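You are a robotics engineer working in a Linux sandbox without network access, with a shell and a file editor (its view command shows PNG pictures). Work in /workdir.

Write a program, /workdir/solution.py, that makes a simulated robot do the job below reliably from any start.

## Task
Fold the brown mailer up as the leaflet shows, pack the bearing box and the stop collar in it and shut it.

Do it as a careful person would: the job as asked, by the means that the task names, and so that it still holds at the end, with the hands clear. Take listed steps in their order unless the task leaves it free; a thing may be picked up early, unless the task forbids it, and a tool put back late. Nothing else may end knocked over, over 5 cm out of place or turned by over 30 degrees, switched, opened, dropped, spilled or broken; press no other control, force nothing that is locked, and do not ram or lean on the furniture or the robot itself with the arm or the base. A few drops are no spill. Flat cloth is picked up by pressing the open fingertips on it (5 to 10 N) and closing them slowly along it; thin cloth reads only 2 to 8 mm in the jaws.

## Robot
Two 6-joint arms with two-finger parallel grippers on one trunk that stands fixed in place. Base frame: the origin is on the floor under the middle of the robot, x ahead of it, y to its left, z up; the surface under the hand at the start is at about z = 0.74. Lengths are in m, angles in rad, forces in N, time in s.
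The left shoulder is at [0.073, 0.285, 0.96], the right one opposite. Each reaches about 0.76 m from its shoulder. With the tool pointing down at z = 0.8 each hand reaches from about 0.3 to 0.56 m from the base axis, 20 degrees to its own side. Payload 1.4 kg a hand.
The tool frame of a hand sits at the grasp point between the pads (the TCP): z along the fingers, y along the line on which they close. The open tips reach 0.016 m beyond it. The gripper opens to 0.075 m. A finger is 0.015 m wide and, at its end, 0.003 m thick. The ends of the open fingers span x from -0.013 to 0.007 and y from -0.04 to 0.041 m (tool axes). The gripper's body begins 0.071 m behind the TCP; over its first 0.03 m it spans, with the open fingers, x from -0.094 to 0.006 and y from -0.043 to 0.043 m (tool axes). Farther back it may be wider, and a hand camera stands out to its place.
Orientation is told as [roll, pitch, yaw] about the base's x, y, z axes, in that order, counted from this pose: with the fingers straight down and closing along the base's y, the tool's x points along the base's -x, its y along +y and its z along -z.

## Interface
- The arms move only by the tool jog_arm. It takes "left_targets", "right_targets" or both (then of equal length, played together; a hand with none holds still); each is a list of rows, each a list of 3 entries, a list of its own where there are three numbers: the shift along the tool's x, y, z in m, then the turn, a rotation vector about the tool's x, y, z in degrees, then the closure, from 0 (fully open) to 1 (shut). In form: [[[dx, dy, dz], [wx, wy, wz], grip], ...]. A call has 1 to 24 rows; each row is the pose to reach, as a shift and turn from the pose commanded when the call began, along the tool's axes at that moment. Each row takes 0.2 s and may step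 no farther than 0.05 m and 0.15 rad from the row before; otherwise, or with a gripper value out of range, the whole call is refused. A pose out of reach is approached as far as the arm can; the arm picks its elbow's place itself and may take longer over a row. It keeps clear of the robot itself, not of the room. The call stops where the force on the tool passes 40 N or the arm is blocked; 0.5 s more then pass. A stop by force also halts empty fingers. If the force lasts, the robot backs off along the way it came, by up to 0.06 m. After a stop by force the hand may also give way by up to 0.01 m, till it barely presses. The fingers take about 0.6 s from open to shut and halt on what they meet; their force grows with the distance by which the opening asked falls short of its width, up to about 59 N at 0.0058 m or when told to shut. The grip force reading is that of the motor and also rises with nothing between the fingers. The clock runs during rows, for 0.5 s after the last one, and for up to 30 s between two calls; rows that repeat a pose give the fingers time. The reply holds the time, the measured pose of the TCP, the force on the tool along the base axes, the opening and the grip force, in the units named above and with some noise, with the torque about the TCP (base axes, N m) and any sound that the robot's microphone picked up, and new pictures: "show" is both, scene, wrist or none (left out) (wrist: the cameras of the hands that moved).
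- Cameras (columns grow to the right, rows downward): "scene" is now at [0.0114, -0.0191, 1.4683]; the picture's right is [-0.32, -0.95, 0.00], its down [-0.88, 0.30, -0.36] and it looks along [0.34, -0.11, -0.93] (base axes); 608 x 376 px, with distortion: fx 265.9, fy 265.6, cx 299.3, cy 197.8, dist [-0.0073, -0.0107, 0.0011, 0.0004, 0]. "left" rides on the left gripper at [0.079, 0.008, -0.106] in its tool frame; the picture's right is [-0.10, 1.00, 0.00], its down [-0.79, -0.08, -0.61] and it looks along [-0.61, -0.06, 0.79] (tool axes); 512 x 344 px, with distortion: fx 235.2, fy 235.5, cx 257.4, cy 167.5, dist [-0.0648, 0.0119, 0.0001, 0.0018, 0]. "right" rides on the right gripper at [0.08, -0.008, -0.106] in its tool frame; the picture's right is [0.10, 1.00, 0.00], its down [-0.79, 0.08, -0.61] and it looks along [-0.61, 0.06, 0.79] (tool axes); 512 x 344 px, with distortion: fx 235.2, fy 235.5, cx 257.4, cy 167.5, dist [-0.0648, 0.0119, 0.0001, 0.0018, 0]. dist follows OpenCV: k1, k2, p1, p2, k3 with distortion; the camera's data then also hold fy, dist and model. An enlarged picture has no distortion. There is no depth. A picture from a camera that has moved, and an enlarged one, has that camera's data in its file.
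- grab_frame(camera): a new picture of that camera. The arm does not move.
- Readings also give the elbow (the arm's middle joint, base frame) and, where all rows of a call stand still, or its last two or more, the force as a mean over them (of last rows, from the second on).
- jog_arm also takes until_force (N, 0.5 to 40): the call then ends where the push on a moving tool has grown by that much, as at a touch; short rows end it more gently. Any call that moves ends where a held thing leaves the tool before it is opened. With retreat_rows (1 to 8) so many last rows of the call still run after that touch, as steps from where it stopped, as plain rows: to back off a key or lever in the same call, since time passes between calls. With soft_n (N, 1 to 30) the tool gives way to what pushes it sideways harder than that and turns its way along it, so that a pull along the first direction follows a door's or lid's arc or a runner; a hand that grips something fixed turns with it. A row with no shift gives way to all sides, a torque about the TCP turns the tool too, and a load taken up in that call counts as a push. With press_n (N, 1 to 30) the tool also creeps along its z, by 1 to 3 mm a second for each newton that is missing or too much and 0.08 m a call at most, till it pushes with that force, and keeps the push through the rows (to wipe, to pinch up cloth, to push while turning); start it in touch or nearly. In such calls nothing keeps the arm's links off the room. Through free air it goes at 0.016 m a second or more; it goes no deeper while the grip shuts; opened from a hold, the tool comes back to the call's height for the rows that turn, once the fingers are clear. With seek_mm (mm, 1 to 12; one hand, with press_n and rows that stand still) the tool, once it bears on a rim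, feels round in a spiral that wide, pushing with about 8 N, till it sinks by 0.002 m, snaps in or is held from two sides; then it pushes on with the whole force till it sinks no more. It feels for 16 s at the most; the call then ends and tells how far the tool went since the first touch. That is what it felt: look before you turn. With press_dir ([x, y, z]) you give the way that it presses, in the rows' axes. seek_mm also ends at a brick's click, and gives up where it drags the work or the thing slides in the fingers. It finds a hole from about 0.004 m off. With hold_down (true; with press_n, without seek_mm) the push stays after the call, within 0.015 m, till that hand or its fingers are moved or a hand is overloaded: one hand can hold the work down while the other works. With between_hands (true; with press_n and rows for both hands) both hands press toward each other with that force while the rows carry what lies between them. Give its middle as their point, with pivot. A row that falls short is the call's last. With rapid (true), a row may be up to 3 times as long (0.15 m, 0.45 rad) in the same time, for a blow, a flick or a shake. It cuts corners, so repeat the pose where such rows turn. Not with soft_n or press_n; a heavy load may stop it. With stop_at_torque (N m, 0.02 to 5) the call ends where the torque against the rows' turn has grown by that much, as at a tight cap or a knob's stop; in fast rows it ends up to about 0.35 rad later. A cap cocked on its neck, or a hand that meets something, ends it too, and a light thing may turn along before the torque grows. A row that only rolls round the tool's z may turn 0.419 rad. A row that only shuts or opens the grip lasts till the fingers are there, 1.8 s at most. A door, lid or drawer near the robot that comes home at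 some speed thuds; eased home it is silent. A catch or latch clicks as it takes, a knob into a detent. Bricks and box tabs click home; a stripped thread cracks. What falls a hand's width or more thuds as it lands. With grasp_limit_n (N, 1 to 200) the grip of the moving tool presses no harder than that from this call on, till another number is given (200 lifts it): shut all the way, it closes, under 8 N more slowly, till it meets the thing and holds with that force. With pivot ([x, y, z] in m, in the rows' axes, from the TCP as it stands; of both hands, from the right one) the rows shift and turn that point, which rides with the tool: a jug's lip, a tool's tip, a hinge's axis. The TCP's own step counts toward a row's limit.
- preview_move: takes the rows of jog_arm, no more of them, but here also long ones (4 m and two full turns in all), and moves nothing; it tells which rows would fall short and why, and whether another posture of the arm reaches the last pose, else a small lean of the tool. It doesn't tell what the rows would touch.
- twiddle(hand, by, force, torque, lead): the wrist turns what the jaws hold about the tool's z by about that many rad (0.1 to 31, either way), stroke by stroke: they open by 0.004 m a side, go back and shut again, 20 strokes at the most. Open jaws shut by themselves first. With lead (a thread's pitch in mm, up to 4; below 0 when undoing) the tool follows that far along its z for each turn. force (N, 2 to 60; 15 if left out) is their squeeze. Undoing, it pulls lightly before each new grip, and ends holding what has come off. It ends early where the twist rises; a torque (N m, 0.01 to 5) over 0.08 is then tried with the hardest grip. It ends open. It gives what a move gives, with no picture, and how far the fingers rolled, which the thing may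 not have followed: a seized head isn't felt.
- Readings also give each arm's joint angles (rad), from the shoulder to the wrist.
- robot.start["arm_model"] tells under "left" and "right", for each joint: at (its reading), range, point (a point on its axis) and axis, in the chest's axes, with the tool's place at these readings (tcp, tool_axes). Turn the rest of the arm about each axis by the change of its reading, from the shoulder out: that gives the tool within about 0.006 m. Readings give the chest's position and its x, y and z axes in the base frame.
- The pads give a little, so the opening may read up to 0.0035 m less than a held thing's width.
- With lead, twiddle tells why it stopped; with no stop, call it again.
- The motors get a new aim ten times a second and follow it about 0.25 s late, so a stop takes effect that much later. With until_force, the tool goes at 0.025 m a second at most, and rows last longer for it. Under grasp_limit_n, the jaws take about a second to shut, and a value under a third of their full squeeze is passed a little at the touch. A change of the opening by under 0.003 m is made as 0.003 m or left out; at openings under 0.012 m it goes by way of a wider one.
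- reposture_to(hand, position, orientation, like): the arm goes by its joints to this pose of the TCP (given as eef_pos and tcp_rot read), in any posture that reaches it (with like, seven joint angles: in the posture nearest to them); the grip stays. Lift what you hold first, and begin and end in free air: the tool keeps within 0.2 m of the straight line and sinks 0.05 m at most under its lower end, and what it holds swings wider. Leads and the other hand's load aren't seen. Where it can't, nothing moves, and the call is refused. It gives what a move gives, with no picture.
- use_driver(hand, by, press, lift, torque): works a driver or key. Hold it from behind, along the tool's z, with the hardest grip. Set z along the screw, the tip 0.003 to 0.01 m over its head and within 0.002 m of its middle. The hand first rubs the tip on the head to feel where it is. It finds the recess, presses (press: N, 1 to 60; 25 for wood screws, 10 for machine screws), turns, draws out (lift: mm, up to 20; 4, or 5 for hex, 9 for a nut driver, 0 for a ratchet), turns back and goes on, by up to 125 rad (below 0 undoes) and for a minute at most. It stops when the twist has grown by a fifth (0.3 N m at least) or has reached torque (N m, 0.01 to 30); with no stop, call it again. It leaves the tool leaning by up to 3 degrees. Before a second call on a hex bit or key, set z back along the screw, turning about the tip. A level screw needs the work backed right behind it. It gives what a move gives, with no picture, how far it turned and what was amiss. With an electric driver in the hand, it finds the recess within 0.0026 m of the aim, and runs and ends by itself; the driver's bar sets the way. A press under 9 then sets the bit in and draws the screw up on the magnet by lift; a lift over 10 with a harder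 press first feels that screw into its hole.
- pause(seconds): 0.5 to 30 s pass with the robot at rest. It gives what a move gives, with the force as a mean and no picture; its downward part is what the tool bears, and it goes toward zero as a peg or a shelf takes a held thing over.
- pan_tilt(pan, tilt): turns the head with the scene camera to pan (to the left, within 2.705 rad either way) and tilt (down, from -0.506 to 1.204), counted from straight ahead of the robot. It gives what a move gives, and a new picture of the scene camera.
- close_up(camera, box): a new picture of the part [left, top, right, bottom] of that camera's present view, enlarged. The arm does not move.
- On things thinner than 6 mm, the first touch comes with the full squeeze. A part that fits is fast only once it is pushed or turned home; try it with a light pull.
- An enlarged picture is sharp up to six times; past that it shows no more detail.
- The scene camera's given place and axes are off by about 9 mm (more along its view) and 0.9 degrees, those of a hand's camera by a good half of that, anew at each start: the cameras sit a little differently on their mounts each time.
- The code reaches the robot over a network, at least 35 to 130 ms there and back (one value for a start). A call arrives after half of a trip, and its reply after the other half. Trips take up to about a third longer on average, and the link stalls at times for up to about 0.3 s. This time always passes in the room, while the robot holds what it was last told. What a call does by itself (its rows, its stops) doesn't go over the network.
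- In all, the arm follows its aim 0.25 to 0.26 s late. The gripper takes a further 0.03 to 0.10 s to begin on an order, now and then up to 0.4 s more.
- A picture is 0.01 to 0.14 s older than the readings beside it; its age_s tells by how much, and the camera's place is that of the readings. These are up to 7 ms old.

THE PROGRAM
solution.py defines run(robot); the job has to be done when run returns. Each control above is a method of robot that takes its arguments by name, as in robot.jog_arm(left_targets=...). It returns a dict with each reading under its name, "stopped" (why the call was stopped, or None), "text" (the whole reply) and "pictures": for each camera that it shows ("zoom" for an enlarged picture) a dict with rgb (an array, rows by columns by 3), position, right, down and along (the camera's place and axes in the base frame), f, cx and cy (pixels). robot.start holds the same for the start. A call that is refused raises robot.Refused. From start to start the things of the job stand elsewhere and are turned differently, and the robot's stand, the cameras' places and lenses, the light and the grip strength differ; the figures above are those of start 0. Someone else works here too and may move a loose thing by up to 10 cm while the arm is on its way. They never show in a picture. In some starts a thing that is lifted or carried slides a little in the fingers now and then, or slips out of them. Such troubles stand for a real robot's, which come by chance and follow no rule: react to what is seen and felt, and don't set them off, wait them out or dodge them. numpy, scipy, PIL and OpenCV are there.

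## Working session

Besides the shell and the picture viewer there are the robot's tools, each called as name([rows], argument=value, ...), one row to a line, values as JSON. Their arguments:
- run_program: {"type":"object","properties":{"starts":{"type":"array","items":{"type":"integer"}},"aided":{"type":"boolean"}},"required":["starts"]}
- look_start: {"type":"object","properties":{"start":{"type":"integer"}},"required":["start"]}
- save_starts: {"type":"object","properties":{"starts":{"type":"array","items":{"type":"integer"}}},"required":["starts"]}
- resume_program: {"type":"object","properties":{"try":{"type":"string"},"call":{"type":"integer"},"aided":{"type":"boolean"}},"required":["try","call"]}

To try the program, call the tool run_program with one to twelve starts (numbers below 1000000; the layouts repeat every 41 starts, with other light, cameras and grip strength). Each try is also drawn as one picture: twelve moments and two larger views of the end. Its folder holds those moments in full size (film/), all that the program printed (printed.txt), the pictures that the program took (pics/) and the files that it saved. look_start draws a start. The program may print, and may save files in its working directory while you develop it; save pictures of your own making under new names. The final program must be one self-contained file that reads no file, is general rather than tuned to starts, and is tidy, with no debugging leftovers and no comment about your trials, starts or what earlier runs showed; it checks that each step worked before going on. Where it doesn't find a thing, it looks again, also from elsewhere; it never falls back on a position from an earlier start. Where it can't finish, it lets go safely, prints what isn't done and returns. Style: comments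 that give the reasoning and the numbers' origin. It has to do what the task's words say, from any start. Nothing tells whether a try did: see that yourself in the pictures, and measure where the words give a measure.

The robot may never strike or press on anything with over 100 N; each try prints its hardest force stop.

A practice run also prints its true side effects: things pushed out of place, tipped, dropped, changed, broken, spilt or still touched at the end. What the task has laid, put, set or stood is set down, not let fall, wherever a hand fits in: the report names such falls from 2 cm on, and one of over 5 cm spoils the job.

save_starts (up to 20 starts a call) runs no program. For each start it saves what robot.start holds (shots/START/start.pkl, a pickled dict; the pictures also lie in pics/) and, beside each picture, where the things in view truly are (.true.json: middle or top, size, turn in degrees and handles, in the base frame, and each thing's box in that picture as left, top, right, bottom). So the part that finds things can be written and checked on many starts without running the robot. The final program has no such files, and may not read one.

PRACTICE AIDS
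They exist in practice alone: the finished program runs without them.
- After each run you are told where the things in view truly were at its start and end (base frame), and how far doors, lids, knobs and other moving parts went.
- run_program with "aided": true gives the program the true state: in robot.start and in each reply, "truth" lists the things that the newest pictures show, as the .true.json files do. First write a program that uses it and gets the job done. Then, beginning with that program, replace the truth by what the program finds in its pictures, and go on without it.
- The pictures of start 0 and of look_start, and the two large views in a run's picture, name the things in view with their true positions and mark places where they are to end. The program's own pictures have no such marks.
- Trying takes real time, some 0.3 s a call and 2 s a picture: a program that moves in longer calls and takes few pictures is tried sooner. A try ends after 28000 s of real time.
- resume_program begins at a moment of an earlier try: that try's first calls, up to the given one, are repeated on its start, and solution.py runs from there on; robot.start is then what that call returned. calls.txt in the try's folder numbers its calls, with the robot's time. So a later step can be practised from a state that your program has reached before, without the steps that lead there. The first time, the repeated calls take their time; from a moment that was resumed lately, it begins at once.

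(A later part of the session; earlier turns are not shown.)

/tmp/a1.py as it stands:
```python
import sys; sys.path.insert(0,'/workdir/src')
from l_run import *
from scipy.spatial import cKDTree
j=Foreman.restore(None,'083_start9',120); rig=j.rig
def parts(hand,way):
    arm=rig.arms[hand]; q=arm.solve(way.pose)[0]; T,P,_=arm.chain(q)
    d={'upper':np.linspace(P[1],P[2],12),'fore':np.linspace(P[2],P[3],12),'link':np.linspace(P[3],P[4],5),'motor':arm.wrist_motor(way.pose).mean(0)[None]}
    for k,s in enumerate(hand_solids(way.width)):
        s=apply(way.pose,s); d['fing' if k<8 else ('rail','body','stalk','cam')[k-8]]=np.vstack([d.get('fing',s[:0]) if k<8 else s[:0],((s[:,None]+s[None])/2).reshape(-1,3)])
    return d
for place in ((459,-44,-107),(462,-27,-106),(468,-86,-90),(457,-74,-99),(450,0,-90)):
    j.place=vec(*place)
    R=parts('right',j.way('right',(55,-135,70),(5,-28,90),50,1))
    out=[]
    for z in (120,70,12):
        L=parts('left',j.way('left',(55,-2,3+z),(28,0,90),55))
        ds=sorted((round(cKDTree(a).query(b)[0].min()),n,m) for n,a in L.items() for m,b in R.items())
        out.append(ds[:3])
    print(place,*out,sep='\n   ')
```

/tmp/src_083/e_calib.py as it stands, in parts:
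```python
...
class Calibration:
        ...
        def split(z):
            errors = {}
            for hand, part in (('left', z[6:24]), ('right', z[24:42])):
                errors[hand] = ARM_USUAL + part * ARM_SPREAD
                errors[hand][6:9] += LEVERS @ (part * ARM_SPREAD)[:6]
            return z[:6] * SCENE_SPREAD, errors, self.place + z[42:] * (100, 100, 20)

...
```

```bash
cd /workdir; sed -i "s/for m,b in R.items())/for m,b in R.items() if {n,m}\&{'upper','fore','link','motor'})/; s/for z in (120,70,12)/for z in (70,)/; s/ds\[:3\]/ds[:4]/" /tmp/a1.py; python /tmp/a1.py; grep -A7 "^13[0-3] " runs/083_start9/calls.txt | cut -c1-150 | head -5
```

```text
(459, -44, -107)
   [(136, 'fore', 'motor'), (143, 'rail', 'motor'), (146, 'link', 'fing'), (147, 'fing', 'motor')]
(462, -27, -106)
   [(138, 'fore', 'motor'), (143, 'rail', 'motor'), (146, 'link', 'fing'), (147, 'fing', 'motor')]
(468, -86, -90)
   [(124, 'rail', 'motor'), (130, 'fing', 'motor'), (132, 'body', 'motor'), (146, 'link', 'fing')]
(457, -74, -99)
   [(132, 'rail', 'motor'), (138, 'fing', 'motor'), (139, 'body', 'motor'), (146, 'link', 'fing')]
(450, 0, -90)
   [(130, 'rail', 'motor'), (136, 'fing', 'motor'), (137, 'body', 'motor'), (146, 'link', 'fing')]
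130 263.2 s jog_arm
131 264.6 s jog_arm
132 266.8 s jog_arm
133 268.2 s jog_arm
134 270.6 s jog_arm
```

```bash
cd /workdir; cat > /tmp/pl.py <<'E'
import re,glob,sys
for f in sorted(sum((glob.glob(f'/workdir/runs/{r}_start*/log.txt') for r in sys.argv[2:]),[])):
    step=None; rows=[]
    for l in open(f):
        if l.startswith('SAVED'): step=l.split()[3]
        m=re.match(r'\d+ (touch|down|closed|tilted) (cop -?\d+)? ?F \[(.*?)\] tips \[(.*?)\] \[(.*?)\] w([\d.]+) g ([\d.]+)(.*)',l)
        if m and re.search(sys.argv[1],step):
            a,b=[[float(v) for v in m.group(k).split()] for k in (4,5)]
            ax=1 if step=='lift_front' else 0
            o,i=(a,b) if abs(a[ax])>abs(b[ax]) else (b,a)
            rows.append(f"{m.group(1)[0]} {abs(o[ax]):.0f},{o[2]:.0f}/{abs(i[ax]):.0f},{i[2]:.0f}"+(f" w{float(m.group(6)):.0f} g{float(m.group(7)):.0f}" if m.group(1) in('closed','tilted') else ''))
            if m.group(1)=='tilted':
                ang=re.findall(r'(?:FW|[LR]LW|[LR]IW)=(\d+)',m.group(8)) if step!='lift_front' else re.findall(r'FW=(\d+)',m.group(8))
                print(f.split('/')[-2][:3],f.split('/')[-2][9:],step[5:],' | '.join(rows[-5:-4]+rows[-3:]),ang); rows=[]
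E
python /tmp/pl.py 'front' 082 083;  python /tmp/pl.py 'back' 083
```

```text
082 0 front t 122,3/46,6 | d 120,2/46,5 | c 119,2/49,4 w70 g7 | t 111,42/57,8 w64 g7 ['35']
082 14 front t 122,1/47,5 | d 119,-0/45,4 | c 122,-0/49,2 w73 g8 | t 96,28/53,4 w49 g0 ['11']
082 3 front t 120,2/46,5 | d 122,0/48,3 | c 120,1/50,3 w70 g12 | t 107,39/48,5 w68 g5 ['36']
082 4 front t 121,2/46,6 | d 121,1/46,4 | c 120,1/48,4 w71 g10 | t 109,40/51,6 w67 g6 ['36']
082 5 front t 122,2/47,6 | d 125,-0/50,2 | c 126,-0/52,1 w73 g8 | t 101,33/52,4 w57 g0 ['12']
082 6 front t 122,2/47,6 | d 120,1/45,5 | c 121,1/50,4 w70 g6 | t 112,40/58,7 w64 g6 ['34']
082 9 front t 120,3/46,7 | d 121,2/47,4 | c 121,1/49,2 w72 g6 | t 109,40/53,6 w66 g6 ['36']
083 0 front t 121,3/46,6 | d 120,4/46,7 | c 117,4/48,6 w69 g9 | t 110,42/53,9 w65 g6 ['34']
083 1 front t 120,2/45,5 | d 121,0/46,3 | c 120,1/47,3 w73 g9 | t 110,40/53,5 w67 g7 ['36']
083 14 front t 122,2/47,5 | d 122,-0/48,2 | c 123,-0/50,2 w73 g9 | t 98,31/53,5 w52 g0 ['11']
083 14 front t 121,2/46,5 | d 119,-0/44,4 | c 120,-0/48,2 w72 g6 | t 110,37/57,5 w62 g6 ['42']
083 3 front t 120,3/45,7 | d 124,0/49,2 | c 119,1/48,3 w72 g11 | t 108,39/49,6 w68 g6 ['35']
083 4 front t 120,2/45,6 | d 121,1/47,4 | c 122,1/49,3 w73 g7 | t 105,38/50,6 w64 g7 ['34']
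083 5 front t 122,3/47,6 | d 126,-0/52,1 | c 124,0/52,2 w72 g10 | t 109,39/50,4 w69 g8 ['36']
083 6 front t 118,4/43,8 | d 115,4/41,7 | c 115,4/58,4 w57 g6 | t 66,6/66,6 w0 g40 []
083 6 front t 122,1/47,5 | d 115,1/41,6 | c 120,0/49,3 w71 g7 | t 112,41/59,7 w63 g6 ['34']
083 7 front t 118,3/44,6 | d 120,2/45,5 | c 120,2/47,4 w73 g10 | t 109,42/52,8 w66 g8 ['36']
083 8 front t 119,4/44,8 | d 126,0/52,0 | c 114,1/59,0 w56 g6 | t 64,2/64,2 w0 g44 []
083 8 front t 119,4/44,8 | d 124,0/50,0 | c 113,0/55,0 w58 g3 | t 67,2/67,2 w0 g11 []
083 8 front t 119,4/44,8 | d 128,1/53,-0 | c 115,1/58,0 w57 g2 | t 69,2/69,2 w0 g44 []
083 9 front t 120,3/46,7 | d 123,1/49,4 | c 121,2/50,4 w71 g11 | t 82,21/54,6 w32 g0 ['11']
083 9 front t 120,3/45,7 | d 122,2/48,4 | c 120,2/48,4 w71 g8 | t 106,40/52,8 w62 g3 ['43']
083 9 front t 120,3/45,7 | d 121,2/47,5 | c 118,2/50,4 w68 g10 | t 106,37/54,6 w61 g5 ['51']
083 0 back t 136,6/62,10 | d 137,7/62,8 | c 136,8/63,8 w73 g7 | t 83,18/68,10 w17 g0 []
083 0 back t 136,3/62,7 | d 138,4/64,6 | c 137,4/64,6 w73 g10 | t 124,42/69,10 w64 g6 ['40']
083 1 back t 136,4/61,8 | d 137,2/62,4 | c 137,2/64,4 w73 g8 | t 123,38/69,7 w63 g6 ['39']
083 14 back t 138,3/63,6 | d 137,1/62,4 | c 136,-0/63,3 w73 g6 | t 124,36/69,5 w63 g6 ['39']
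083 3 back t 135,6/60,9 | d 134,-0/60,3 | c 135,-0/62,2 w73 g9 | t 121,37/64,6 w65 g7 ['40']
083 4 back t 138,3/63,6 | d 138,2/63,5 | c 135,2/64,5 w71 g12 | t 123,38/67,7 w64 g7 ['38']
083 5 back t 137,3/62,7 | d 133,-0/58,4 | c 134,-1/62,2 w72 g5 | t 120,34/64,4 w63 g7 ['38']
083 6 back t 138,4/63,8 | d 139,4/65,6 | c 138,4/65,5 w73 g9 | t 127,41/72,9 w63 g6 ['39']
083 7 back t 139,5/64,8 | d 138,4/64,7 | c 138,4/65,7 w73 g6 | t 125,38/73,10 w60 g8 ['36']
083 8 back t 136,4/61,8 | d 130,-2/56,0 | c 131,-3/59,-2 w72 g6 | t 84,12/63,1 w24 g0 []
083 8 back t 136,2/62,6 | d 131,-4/57,-1 | c 132,-5/59,-2 w73 g10 | t 118,30/60,1 w66 g6 ['38']
083 9 back t 140,5/65,8 | d 136,3/61,6 | c 137,2/64,4 w73 g5 | t 122,38/67,8 w62 g6 ['37']
```

```bash
cd /workdir; for s in 0 1 3 4 5 6 7 14; do echo "== $s: $(grep -E "^room|^make room" runs/083_start$s/log.txt | sed -E "s/room \('([a-z_]+)', '(.)[a-z]*'(, '(.)[a-z]*')?\) /\1\2\4:/; s/make room (-?[0-9]+) \[ *([0-9]+) +(-?[0-9]+) +(-?[0-9]+)\] (-?[0-9]+)/MOVE(\1>\2,\3,\4:\5)/" | tr '\n' ' ')"; done; grep -h NEAR runs/083_start*/log.txt | sed -E 's/NEAR [0-9]+ //' | grep -v "body" | sort | uniq -c | sort -rn | head
```

```text
== 0: make room -282 [320. -30. -90.] 33 lift_backr:33 lift_backr:35 make room -50 [ 450.  -15. -106.] 26 lift_frontr:19 fold_backr:28 fold_frontr:42 ear_inrb:25 make room -66 [460. -30. -90.] 31 ear_inlb:29 ear_inrf:35 ear_inlf:37 stand_wallsl:33 side_walll:84 side_walll:83 side_walll:80 
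== 1: make room 11 [ 300.  -15. -106.] 30 lift_backr:29 make room -77 [ 460.  -45. -106.] 35 lift_frontr:31 fold_backr:45 fold_frontr:57 ear_inrb:34 make room -56 [450.  45. -90.] 27 ear_inlb:26 ear_inrf:31 ear_inlf:29 stand_wallsl:90 side_walll:69 press_homel:106 side_wallr:99 press_homer:44 make room -84 [390.  30. -88.] 31 fold_wingl:33 fold_wingl:33 fold_wingl:33 fold_wingl:32 make room 4 [370. -30. -92.] 30 fold_wingr:30 shutr:71 
== 3: make room -30 [ 360.   15. -115.] 36 lift_backr:34 make room -58 [ 460.    0. -106.] 36 lift_frontr:33 make room -13 [ 410.   15. -106.] 26 fold_backr:27 fold_frontr:17 make room -8 [ 350.  -45. -100.] 29 ear_inrb:25 ear_inlb:52 make room -92 [470.  45. -94.] 28 make room -10 [470.  45. -94.] 28 ear_inrf:-10 make room -10 [450.  30. -88.] 35 ear_inrf:34 make room 14 [450.  30. -94.] 33 ear_inlf:42 stand_wallsl:59 side_walll:45 press_homel:78 press_homel:78 press_homel:78 
== 4: make room -170 [310. -75. -94.] 30 make room -230 [310. -75. -94.] 30 lift_backr:32 make room -62 [ 450.  -60. -106.] 26 lift_frontr:26 fold_backr:28 fold_frontr:53 ear_inrb:43 make room -56 [460. -75. -90.] 30 ear_inlb:39 ear_inrf:29 ear_inlf:37 stand_wallsl:26 side_walll:97 press_homel:29 side_wallr:54 press_homer:109 make room -29 [380.  30. -88.] 31 fold_wingl:30 fold_wingl:30 fold_wingl:30 fold_wingl:30 make room -2 [370. -15. -90.] 30 fold_wingr:27 shutr:65 
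== 5: make room -22 [ 290.   45. -100.] 20 lift_backr:18 make room -69 [ 450.  105. -100.] 27 lift_frontr:23 make room -48 [ 410. -120. -106.] 25 fold_backr:24 fold_frontr:16 ear_inrb:53 make room -26 [460. -15. -88.] 28 ear_inlb:35 ear_inrf:35 ear_inlf:19 stand_wallsl:34 side_walll:34 press_homel:34 side_wallr:31 press_homer:50 make room -16 [380.  30. -88.] 31 fold_wingl:30 fold_wingl:30 fold_wingl:30 fold_wingl:30 fold_wingl:30 fold_wingl:30 fold_wingl:30 make room -5 [350. -15. -88.] 31 fold_wingr:29 shutr:34 
== 6: make room -172 [ 420. -120. -106.] 26 make room 12 [ 420. -120. -106.] 26 lift_backr:22 make room -24 [470. -90. -90.] 31 lift_frontr:32 lift_frontr:32 make room -68 [ 450.  -75. -100.] 33 fold_backr:23 fold_frontr:56 ear_inrb:52 make room -16 [470. -30. -86.] 30 ear_inlb:44 ear_inrf:60 ear_inlf:23 stand_wallsl:28 make room 23 [470. -30. -86.] 31 stand_wallsl:27 side_walll:85 press_homel:31 side_wallr:54 press_homer:75 make room -29 [390.  30. -86.] 20 fold_wingl:18 fold_wingl:18 fold_wingl:18 fold_wingl:17 make room 15 [390.   0. -90.] 23 fold_wingr:24 shutr:36 
== 7: make room 14 [300. -30. -98.] 28 lift_backr:27 make room -63 [450. -30. -92.] 33 lift_frontr:29 make room -37 [ 420.  -30. -106.] 28 fold_backr:27 fold_frontr:27 ear_inrb:28 make room -39 [460. -45. -90.] 32 ear_inlb:25 ear_inrf:29 ear_inlf:39 stand_wallsl:27 stand_wallsl:26 side_walll:79 press_homel:29 side_wallr:47 press_homer:80 make room -46 [330.   0. -94.] 31 fold_wingl:29 fold_wingl:29 fold_wingl:29 fold_wingl:29 fold_wingl:29 fold_wingl:29 fold_wingl:29 fold_wingl:29 
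== 14: make room -312 [ 420.  -90. -115.] 32 make room -137 [ 420.  -90. -115.] 32 lift_backr:32 make room -20 [ 460.  -75. -100.] 28 lift_frontr:24 make room 24 [460. -75. -94.] 32 lift_frontr:32 make room -38 [ 460.  -60. -100.] 36 fold_backr:35 fold_frontr:56 ear_inrb:55 make room -27 [460. -45. -90.] 31 ear_inlb:35 ear_inrf:37 ear_inlf:32 stand_wallsl:28 make room 26 [460. -45. -90.] 33 stand_wallsl:30 side_walll:98 press_homel:32 side_wallr:56 press_homer:99 make room -32 [390.  45. -84.] 23 fold_wingl:26 fold_wingl:26 fold_wingl:26 fold_wingl:26 fold_wingl:26 fold_wingl:26 make room 4 [380. -15. -90.] 24 fold_wingr:24 shutr:32 
      9 {'table right': 10}
      3 {'table left': 12}
      3 {'hands': 14}
      2 {'hands': 13}
      2 {'hands': 12}
      1 {'table left': 10}
      1 {'hands': 8}
```

```bash
cd /workdir; for s in 1 4 5 6 14; do echo "== $s"; n=$(grep -n "SAVED.*before fold_wing" runs/083_start$s/log.txt | head -1 | cut -d: -f1); tail -n +$n runs/083_start$s/log.txt | grep -E "DONE|^locate \('lid|enter (60|71)|rear| bent|pinched" | tr -s ' ' | sed 's/\[ /[/g; s/ \]/]/g; s/\. / /g; s/\.\]/]/g' | sed -E 's/ ([LR][BF]E|[LR][IO]W|[LR]WT|BW|FW)=-?[0-9]+//g; s/^[0-9]+ [0-9]+s //; s/ moved \[[^]]*\] [0-9]+//; s/ e\[.*\] w/ w/' | cut -c1-150 | awk 'NR!=7 && NR!=9 || 1' ; done
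```

```text
== 1
pinched l [-48.4 94.6 125] w13.8 | LLW=170 lid=-22 RLW=19 TF=21 M[405, 32, 741] -88.0
DONE ('fold_wing', 'left') {'left wing': 91, 'lid': -18, 'tuck': 6} | LLW=91 RLW=19 TF=9 M[405, 32, 741] -88.0
pinched r [48.3 88.1 126.9] w14.1 | LLW=91 lid=-22 RLW=170 TF=21 M[380, -25, 741] -91.0
DONE ('fold_wing', 'right') {'right wing': 91, 'lid': -19, 'tuck': 9} | LLW=91 RLW=90 TF=9 M[381, -25, 741] -91.0
bent r [37.9 89.1 167.2] w2.2 | LLW=91 lid=-27 RLW=90 TF=105 M[381, -25, 741] -91.0
locate ('lid', 'tuck') [381.6 -24.5 -90.4 -18.7 50.3] 0.96 iou 0.886 | LLW=91 lid=-23 TF=53 M[381, -25, 741] -91.0
locate ('lid', 'tuck') [381.7 -24.4 -90.5 44 50.3] 0.46 iou 0.923 | LLW=91 lid=38 RLW=90 TF=53 M[381, -25, 741] -91.0
enter 60 [2.8 0 -3.2] r [-13.2 -42.7 85.9] w57.6 | LLW=91 lid=60 RLW=90 TF=111 M[381, -25, 741] -91.0
enter 71 [2.9 0.7 -5.5] r [-8.7 -43.9 66.2] w55.7 | LLW=91 lid=68 RLW=90 TF=114 M[381, -25, 741] -91.0
enter 71 [2.9 1.1 -5.6] r [-9.3 -43.4 66] w55.7 | LLW=91 lid=69 RLW=90 TF=114 M[381, -25, 741] -91.0
rear r [-5.6 4.1 81.8] w56.0 | LLW=91 lid=75 RLW=90 TF=110 M[381, -25, 741] -91.0
locate ('lid',) [381.8 -25.1 -90.3 90] 0.58 iou 0.971 | LLW=91 RLW=90 M[381, -25, 741] -91.0
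DONE ('shut', 'right') {'lid': 90} | LLW=91 RLW=90 M[381, -25, 741] -91.0
== 4
pinched l [-48.3 92.6 124.6] w14.0 | LLW=170 lid=-20 RLW=20 TF=19 M[393, 33, 741] -89.0
DONE ('fold_wing', 'left') {'left wing': 91, 'lid': -19, 'tuck': 6} | LLW=91 RLW=20 M[393, 33, 741] -89.0
pinched r [46.9 88.1 125.1] w14.4 | LLW=91 lid=-22 RLW=170 TF=21 M[375, -11, 741] -89.0
DONE ('fold_wing', 'right') {'right wing': 90, 'lid': -18, 'tuck': 5} | LLW=91 RLW=90 M[375, -11, 741] -89.0
bent r [35.2 87.6 167.3] w2.3 | LLW=91 lid=-26 RLW=90 TF=105 M[375, -11, 742] -89.0
locate ('lid', 'tuck') [374.3 -12.4 -89.3 -19.8 49.1] 0.92 iou 0.924 | LLW=91 lid=-24 TF=53 M[375, -11, 741] -89.0
locate ('lid', 'tuck') [374.2 -12.7 -89.3 43 49.1] 0.43 iou 0.919 | LLW=91 lid=39 RLW=90 TF=53 M[375, -11, 741] -89.0
enter 60 [2.8 -0.5 -3.3] r [-12.2 -42.8 83.8] w56.2 | LLW=91 lid=59 RLW=90 TF=111 M[375, -11, 741] -89.0
enter 71 [3.2 0.1 -5.5] r [-9.7 -46.2 65.7] w56.2 | LLW=91 lid=70 RLW=90 TF=110 M[375, -11, 741] -89.0
enter 71 [3.5 0.4 -5.5] r [-9.9 -45.8 64.1] w56.2 | LLW=91 lid=72 RLW=90 TF=110 M[375, -11, 741] -89.0
rear r [-6.6 4.7 83.2] w56.2 | LLW=91 lid=76 RLW=90 TF=107 M[375, -11, 741] -89.0
locate ('lid',) [373.9 -13.1 -89.4 90] 0.52 iou 0.973 | LLW=91 RLW=90 M[375, -12, 741] -89.0
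DONE ('shut', 'right') {'lid': 90} | LLW=91 RLW=90 M[375, -12, 741] -89.0
== 5
pinched l [-48.9 92.9 125.7] w13.5 | LLW=170 lid=-24 RLW=19 TF=23 M[392, 31, 741] -89.0
DONE ('fold_wing', 'left') {'left wing': 91, 'lid': -20, 'tuck': 8} | LLW=91 lid=-25 RLW=19 TF=10 M[392, 31, 741] -88.0
pinched r [48.9 89.3 124.7] w13.9 | LLW=91 lid=-23 RLW=170 TF=23 M[361, -12, 741] -87.0
DONE ('fold_wing', 'right') {'right wing': 91, 'lid': -21, 'tuck': 12} | LLW=91 lid=-25 RLW=91 TF=10 M[361, -12, 741] -87.0
bent r [36.9 88.3 168] w2.3 | LLW=91 lid=-28 RLW=91 TF=106 M[361, -12, 742] -87.0
locate ('lid', 'tuck') [360.3 -11.8 -86.8 -22.1 50.9] 0.94 iou 0.794 | LLW=91 lid=-26 RLW=91 TF=54 M[361, -12, 741] -87.0
locate ('lid', 'tuck') [360.6 -12.8 -87.1 42.5 50.9] 0.44 iou 0.935 | LLW=91 lid=41 RLW=91 TF=53 M[361, -12, 741] -87.0
enter 60 [3.3 0.6 -2.7] r [-10.7 -43 84.7] w56.1 | LLW=91 lid=63 RLW=91 TF=113 M[361, -12, 741] -87.0
enter 71 [4 1.4 -4.4] r [-10.6 -47.7 63.3] w56.4 | LLW=91 lid=74 RLW=91 TF=108 M[362, -12, 741] -87.0
enter 71 [4.5 1.6 -4.1] r [-9.8 -47.1 62.9] w56.1 | LLW=91 lid=75 RLW=91 TF=109 M[362, -12, 741] -87.0
rear r [-7.6 4.5 83.7] w56.8 | LLW=91 lid=76 RLW=91 TF=108 M[362, -12, 741] -87.0
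locate ('lid',) [360.8 -12.6 -87 90] 0.54 iou 0.968 | LLW=91 lid=91 RLW=91 M[362, -13, 741] -87.0
DONE ('shut', 'right') {'lid': 90} | LLW=91 lid=91 RLW=91 M[362, -13, 741] -87.0
== 6
pinched l [-47.5 89.5 126.9] w14.6 | LLW=170 lid=-20 RLW=19 TF=18 M[399, 32, 741] -87.0
DONE ('fold_wing', 'left') {'left wing': 91, 'lid': -18, 'tuck': 4} | LLW=91 RLW=19 M[399, 32, 741] -87.0
pinched r [47.5 87.1 127] w14.4 | LLW=91 lid=-20 RLW=169 TF=20 M[398, 5, 741] -89.0
DONE ('fold_wing', 'right') {'right wing': 90, 'lid': -18, 'tuck': 5} | LLW=91 RLW=90 M[398, 5, 741] -89.0
bent r [36.3 87.3 167.3] w2.2 | LLW=91 lid=-27 RLW=90 TF=105 M[399, 5, 741] -89.0
locate ('lid', 'tuck') [401 3.8 -89.4 -18.5 49.3] 0.95 iou 0.936 | LLW=91 lid=-23 TF=53 M[399, 5, 741] -89.0
locate ('lid', 'tuck') [400.4 4.9 -89.1 43.7 49.3] 0.44 iou 0.909 | LLW=91 lid=38 RLW=90 TF=52 M[399, 5, 741] -89.0
enter 60 [2.6 -0.1 -4] r [-9.6 -45.8 81.6] w57.1 | LLW=91 lid=60 RLW=90 TF=108 M[399, 4, 741] -89.0
enter 71 [3.1 1.4 -5.8] r [-7.4 -45.4 64.7] w56.1 | LLW=91 lid=69 RLW=90 TF=112 M[399, 4, 741] -89.0
enter 71 [3.3 2 -5.7] r [-7.4 -46.1 63.5] w56.1 | LLW=91 lid=70 RLW=90 TF=112 M[399, 4, 741] -89.0
rear r [-5.6 5.3 81.8] w56.3 | LLW=91 lid=77 RLW=90 TF=108 M[399, 4, 741] -89.0
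locate ('lid',) [401.6 3.5 -89 90] 0.55 iou 0.966 | LLW=91 RLW=90 M[399, 4, 741] -89.0
DONE ('shut', 'right') {'lid': 90} | LLW=91 RLW=90 M[399, 4, 741] -89.0
== 14
pinched l [-49 92.7 125.9] w14.0 | LLW=169 lid=-21 RLW=18 TF=18 M[402, 46, 741] -85.0
DONE ('fold_wing', 'left') {'left wing': 91, 'lid': -20, 'tuck': 6} | LLW=90 lid=-25 RLW=18 TF=8 M[402, 46, 741] -85.0
pinched r [48.2 91 125.9] w13.8 | LLW=90 lid=-22 RLW=171 TF=22 M[389, -13, 741] -88.0
DONE ('fold_wing', 'right') {'right wing': 92, 'lid': -22, 'tuck': 9} | LLW=90 lid=-25 RLW=93 TF=9 M[389, -13, 741] -88.0
bent r [38 91.5 167.7] w2.3 | LLW=90 lid=-28 RLW=93 TF=105 M[389, -13, 741] -88.0
locate ('lid', 'tuck') [391.7 -12 -88.9 -23 52.4] 0.95 iou 0.935 | LLW=90 lid=-26 RLW=93 TF=53 M[390, -13, 741] -88.0
locate ('lid', 'tuck') [391.9 -12.5 -89.1 44.6 52.4] 0.49 iou 0.921 | LLW=90 lid=41 RLW=93 TF=53 M[389, -13, 741] -88.0
enter 60 [3.3 0.2 -3.2] r [-11.9 -44.2 84.3] w55.9 | LLW=90 lid=63 RLW=93 TF=112 M[390, -14, 741] -88.0
enter 71 [3.9 0.9 -5] r [-9.6 -44.3 64.3] w56.2 | LLW=90 lid=72 RLW=93 TF=114 M[390, -14, 741] -88.0
enter 71 [3.9 1.2 -4.8] r [-9 -44.5 64] w56.2 | LLW=90 lid=72 RLW=93 TF=114 M[390, -14, 741] -88.0
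rear r [-5.5 4.8 81.1] w56.2 | LLW=90 lid=77 RLW=93 TF=110 M[390, -14, 741] -88.0
locate ('lid',) [392.4 -12.4 -88.6 90] 0.55 iou 0.971 | LLW=90 lid=91 RLW=92 M[390, -14, 741] -88.0
DONE ('shut', 'right') {'lid': 90} | LLW=90 lid=91 RLW=92 M[390, -14, 741] -88.0
```

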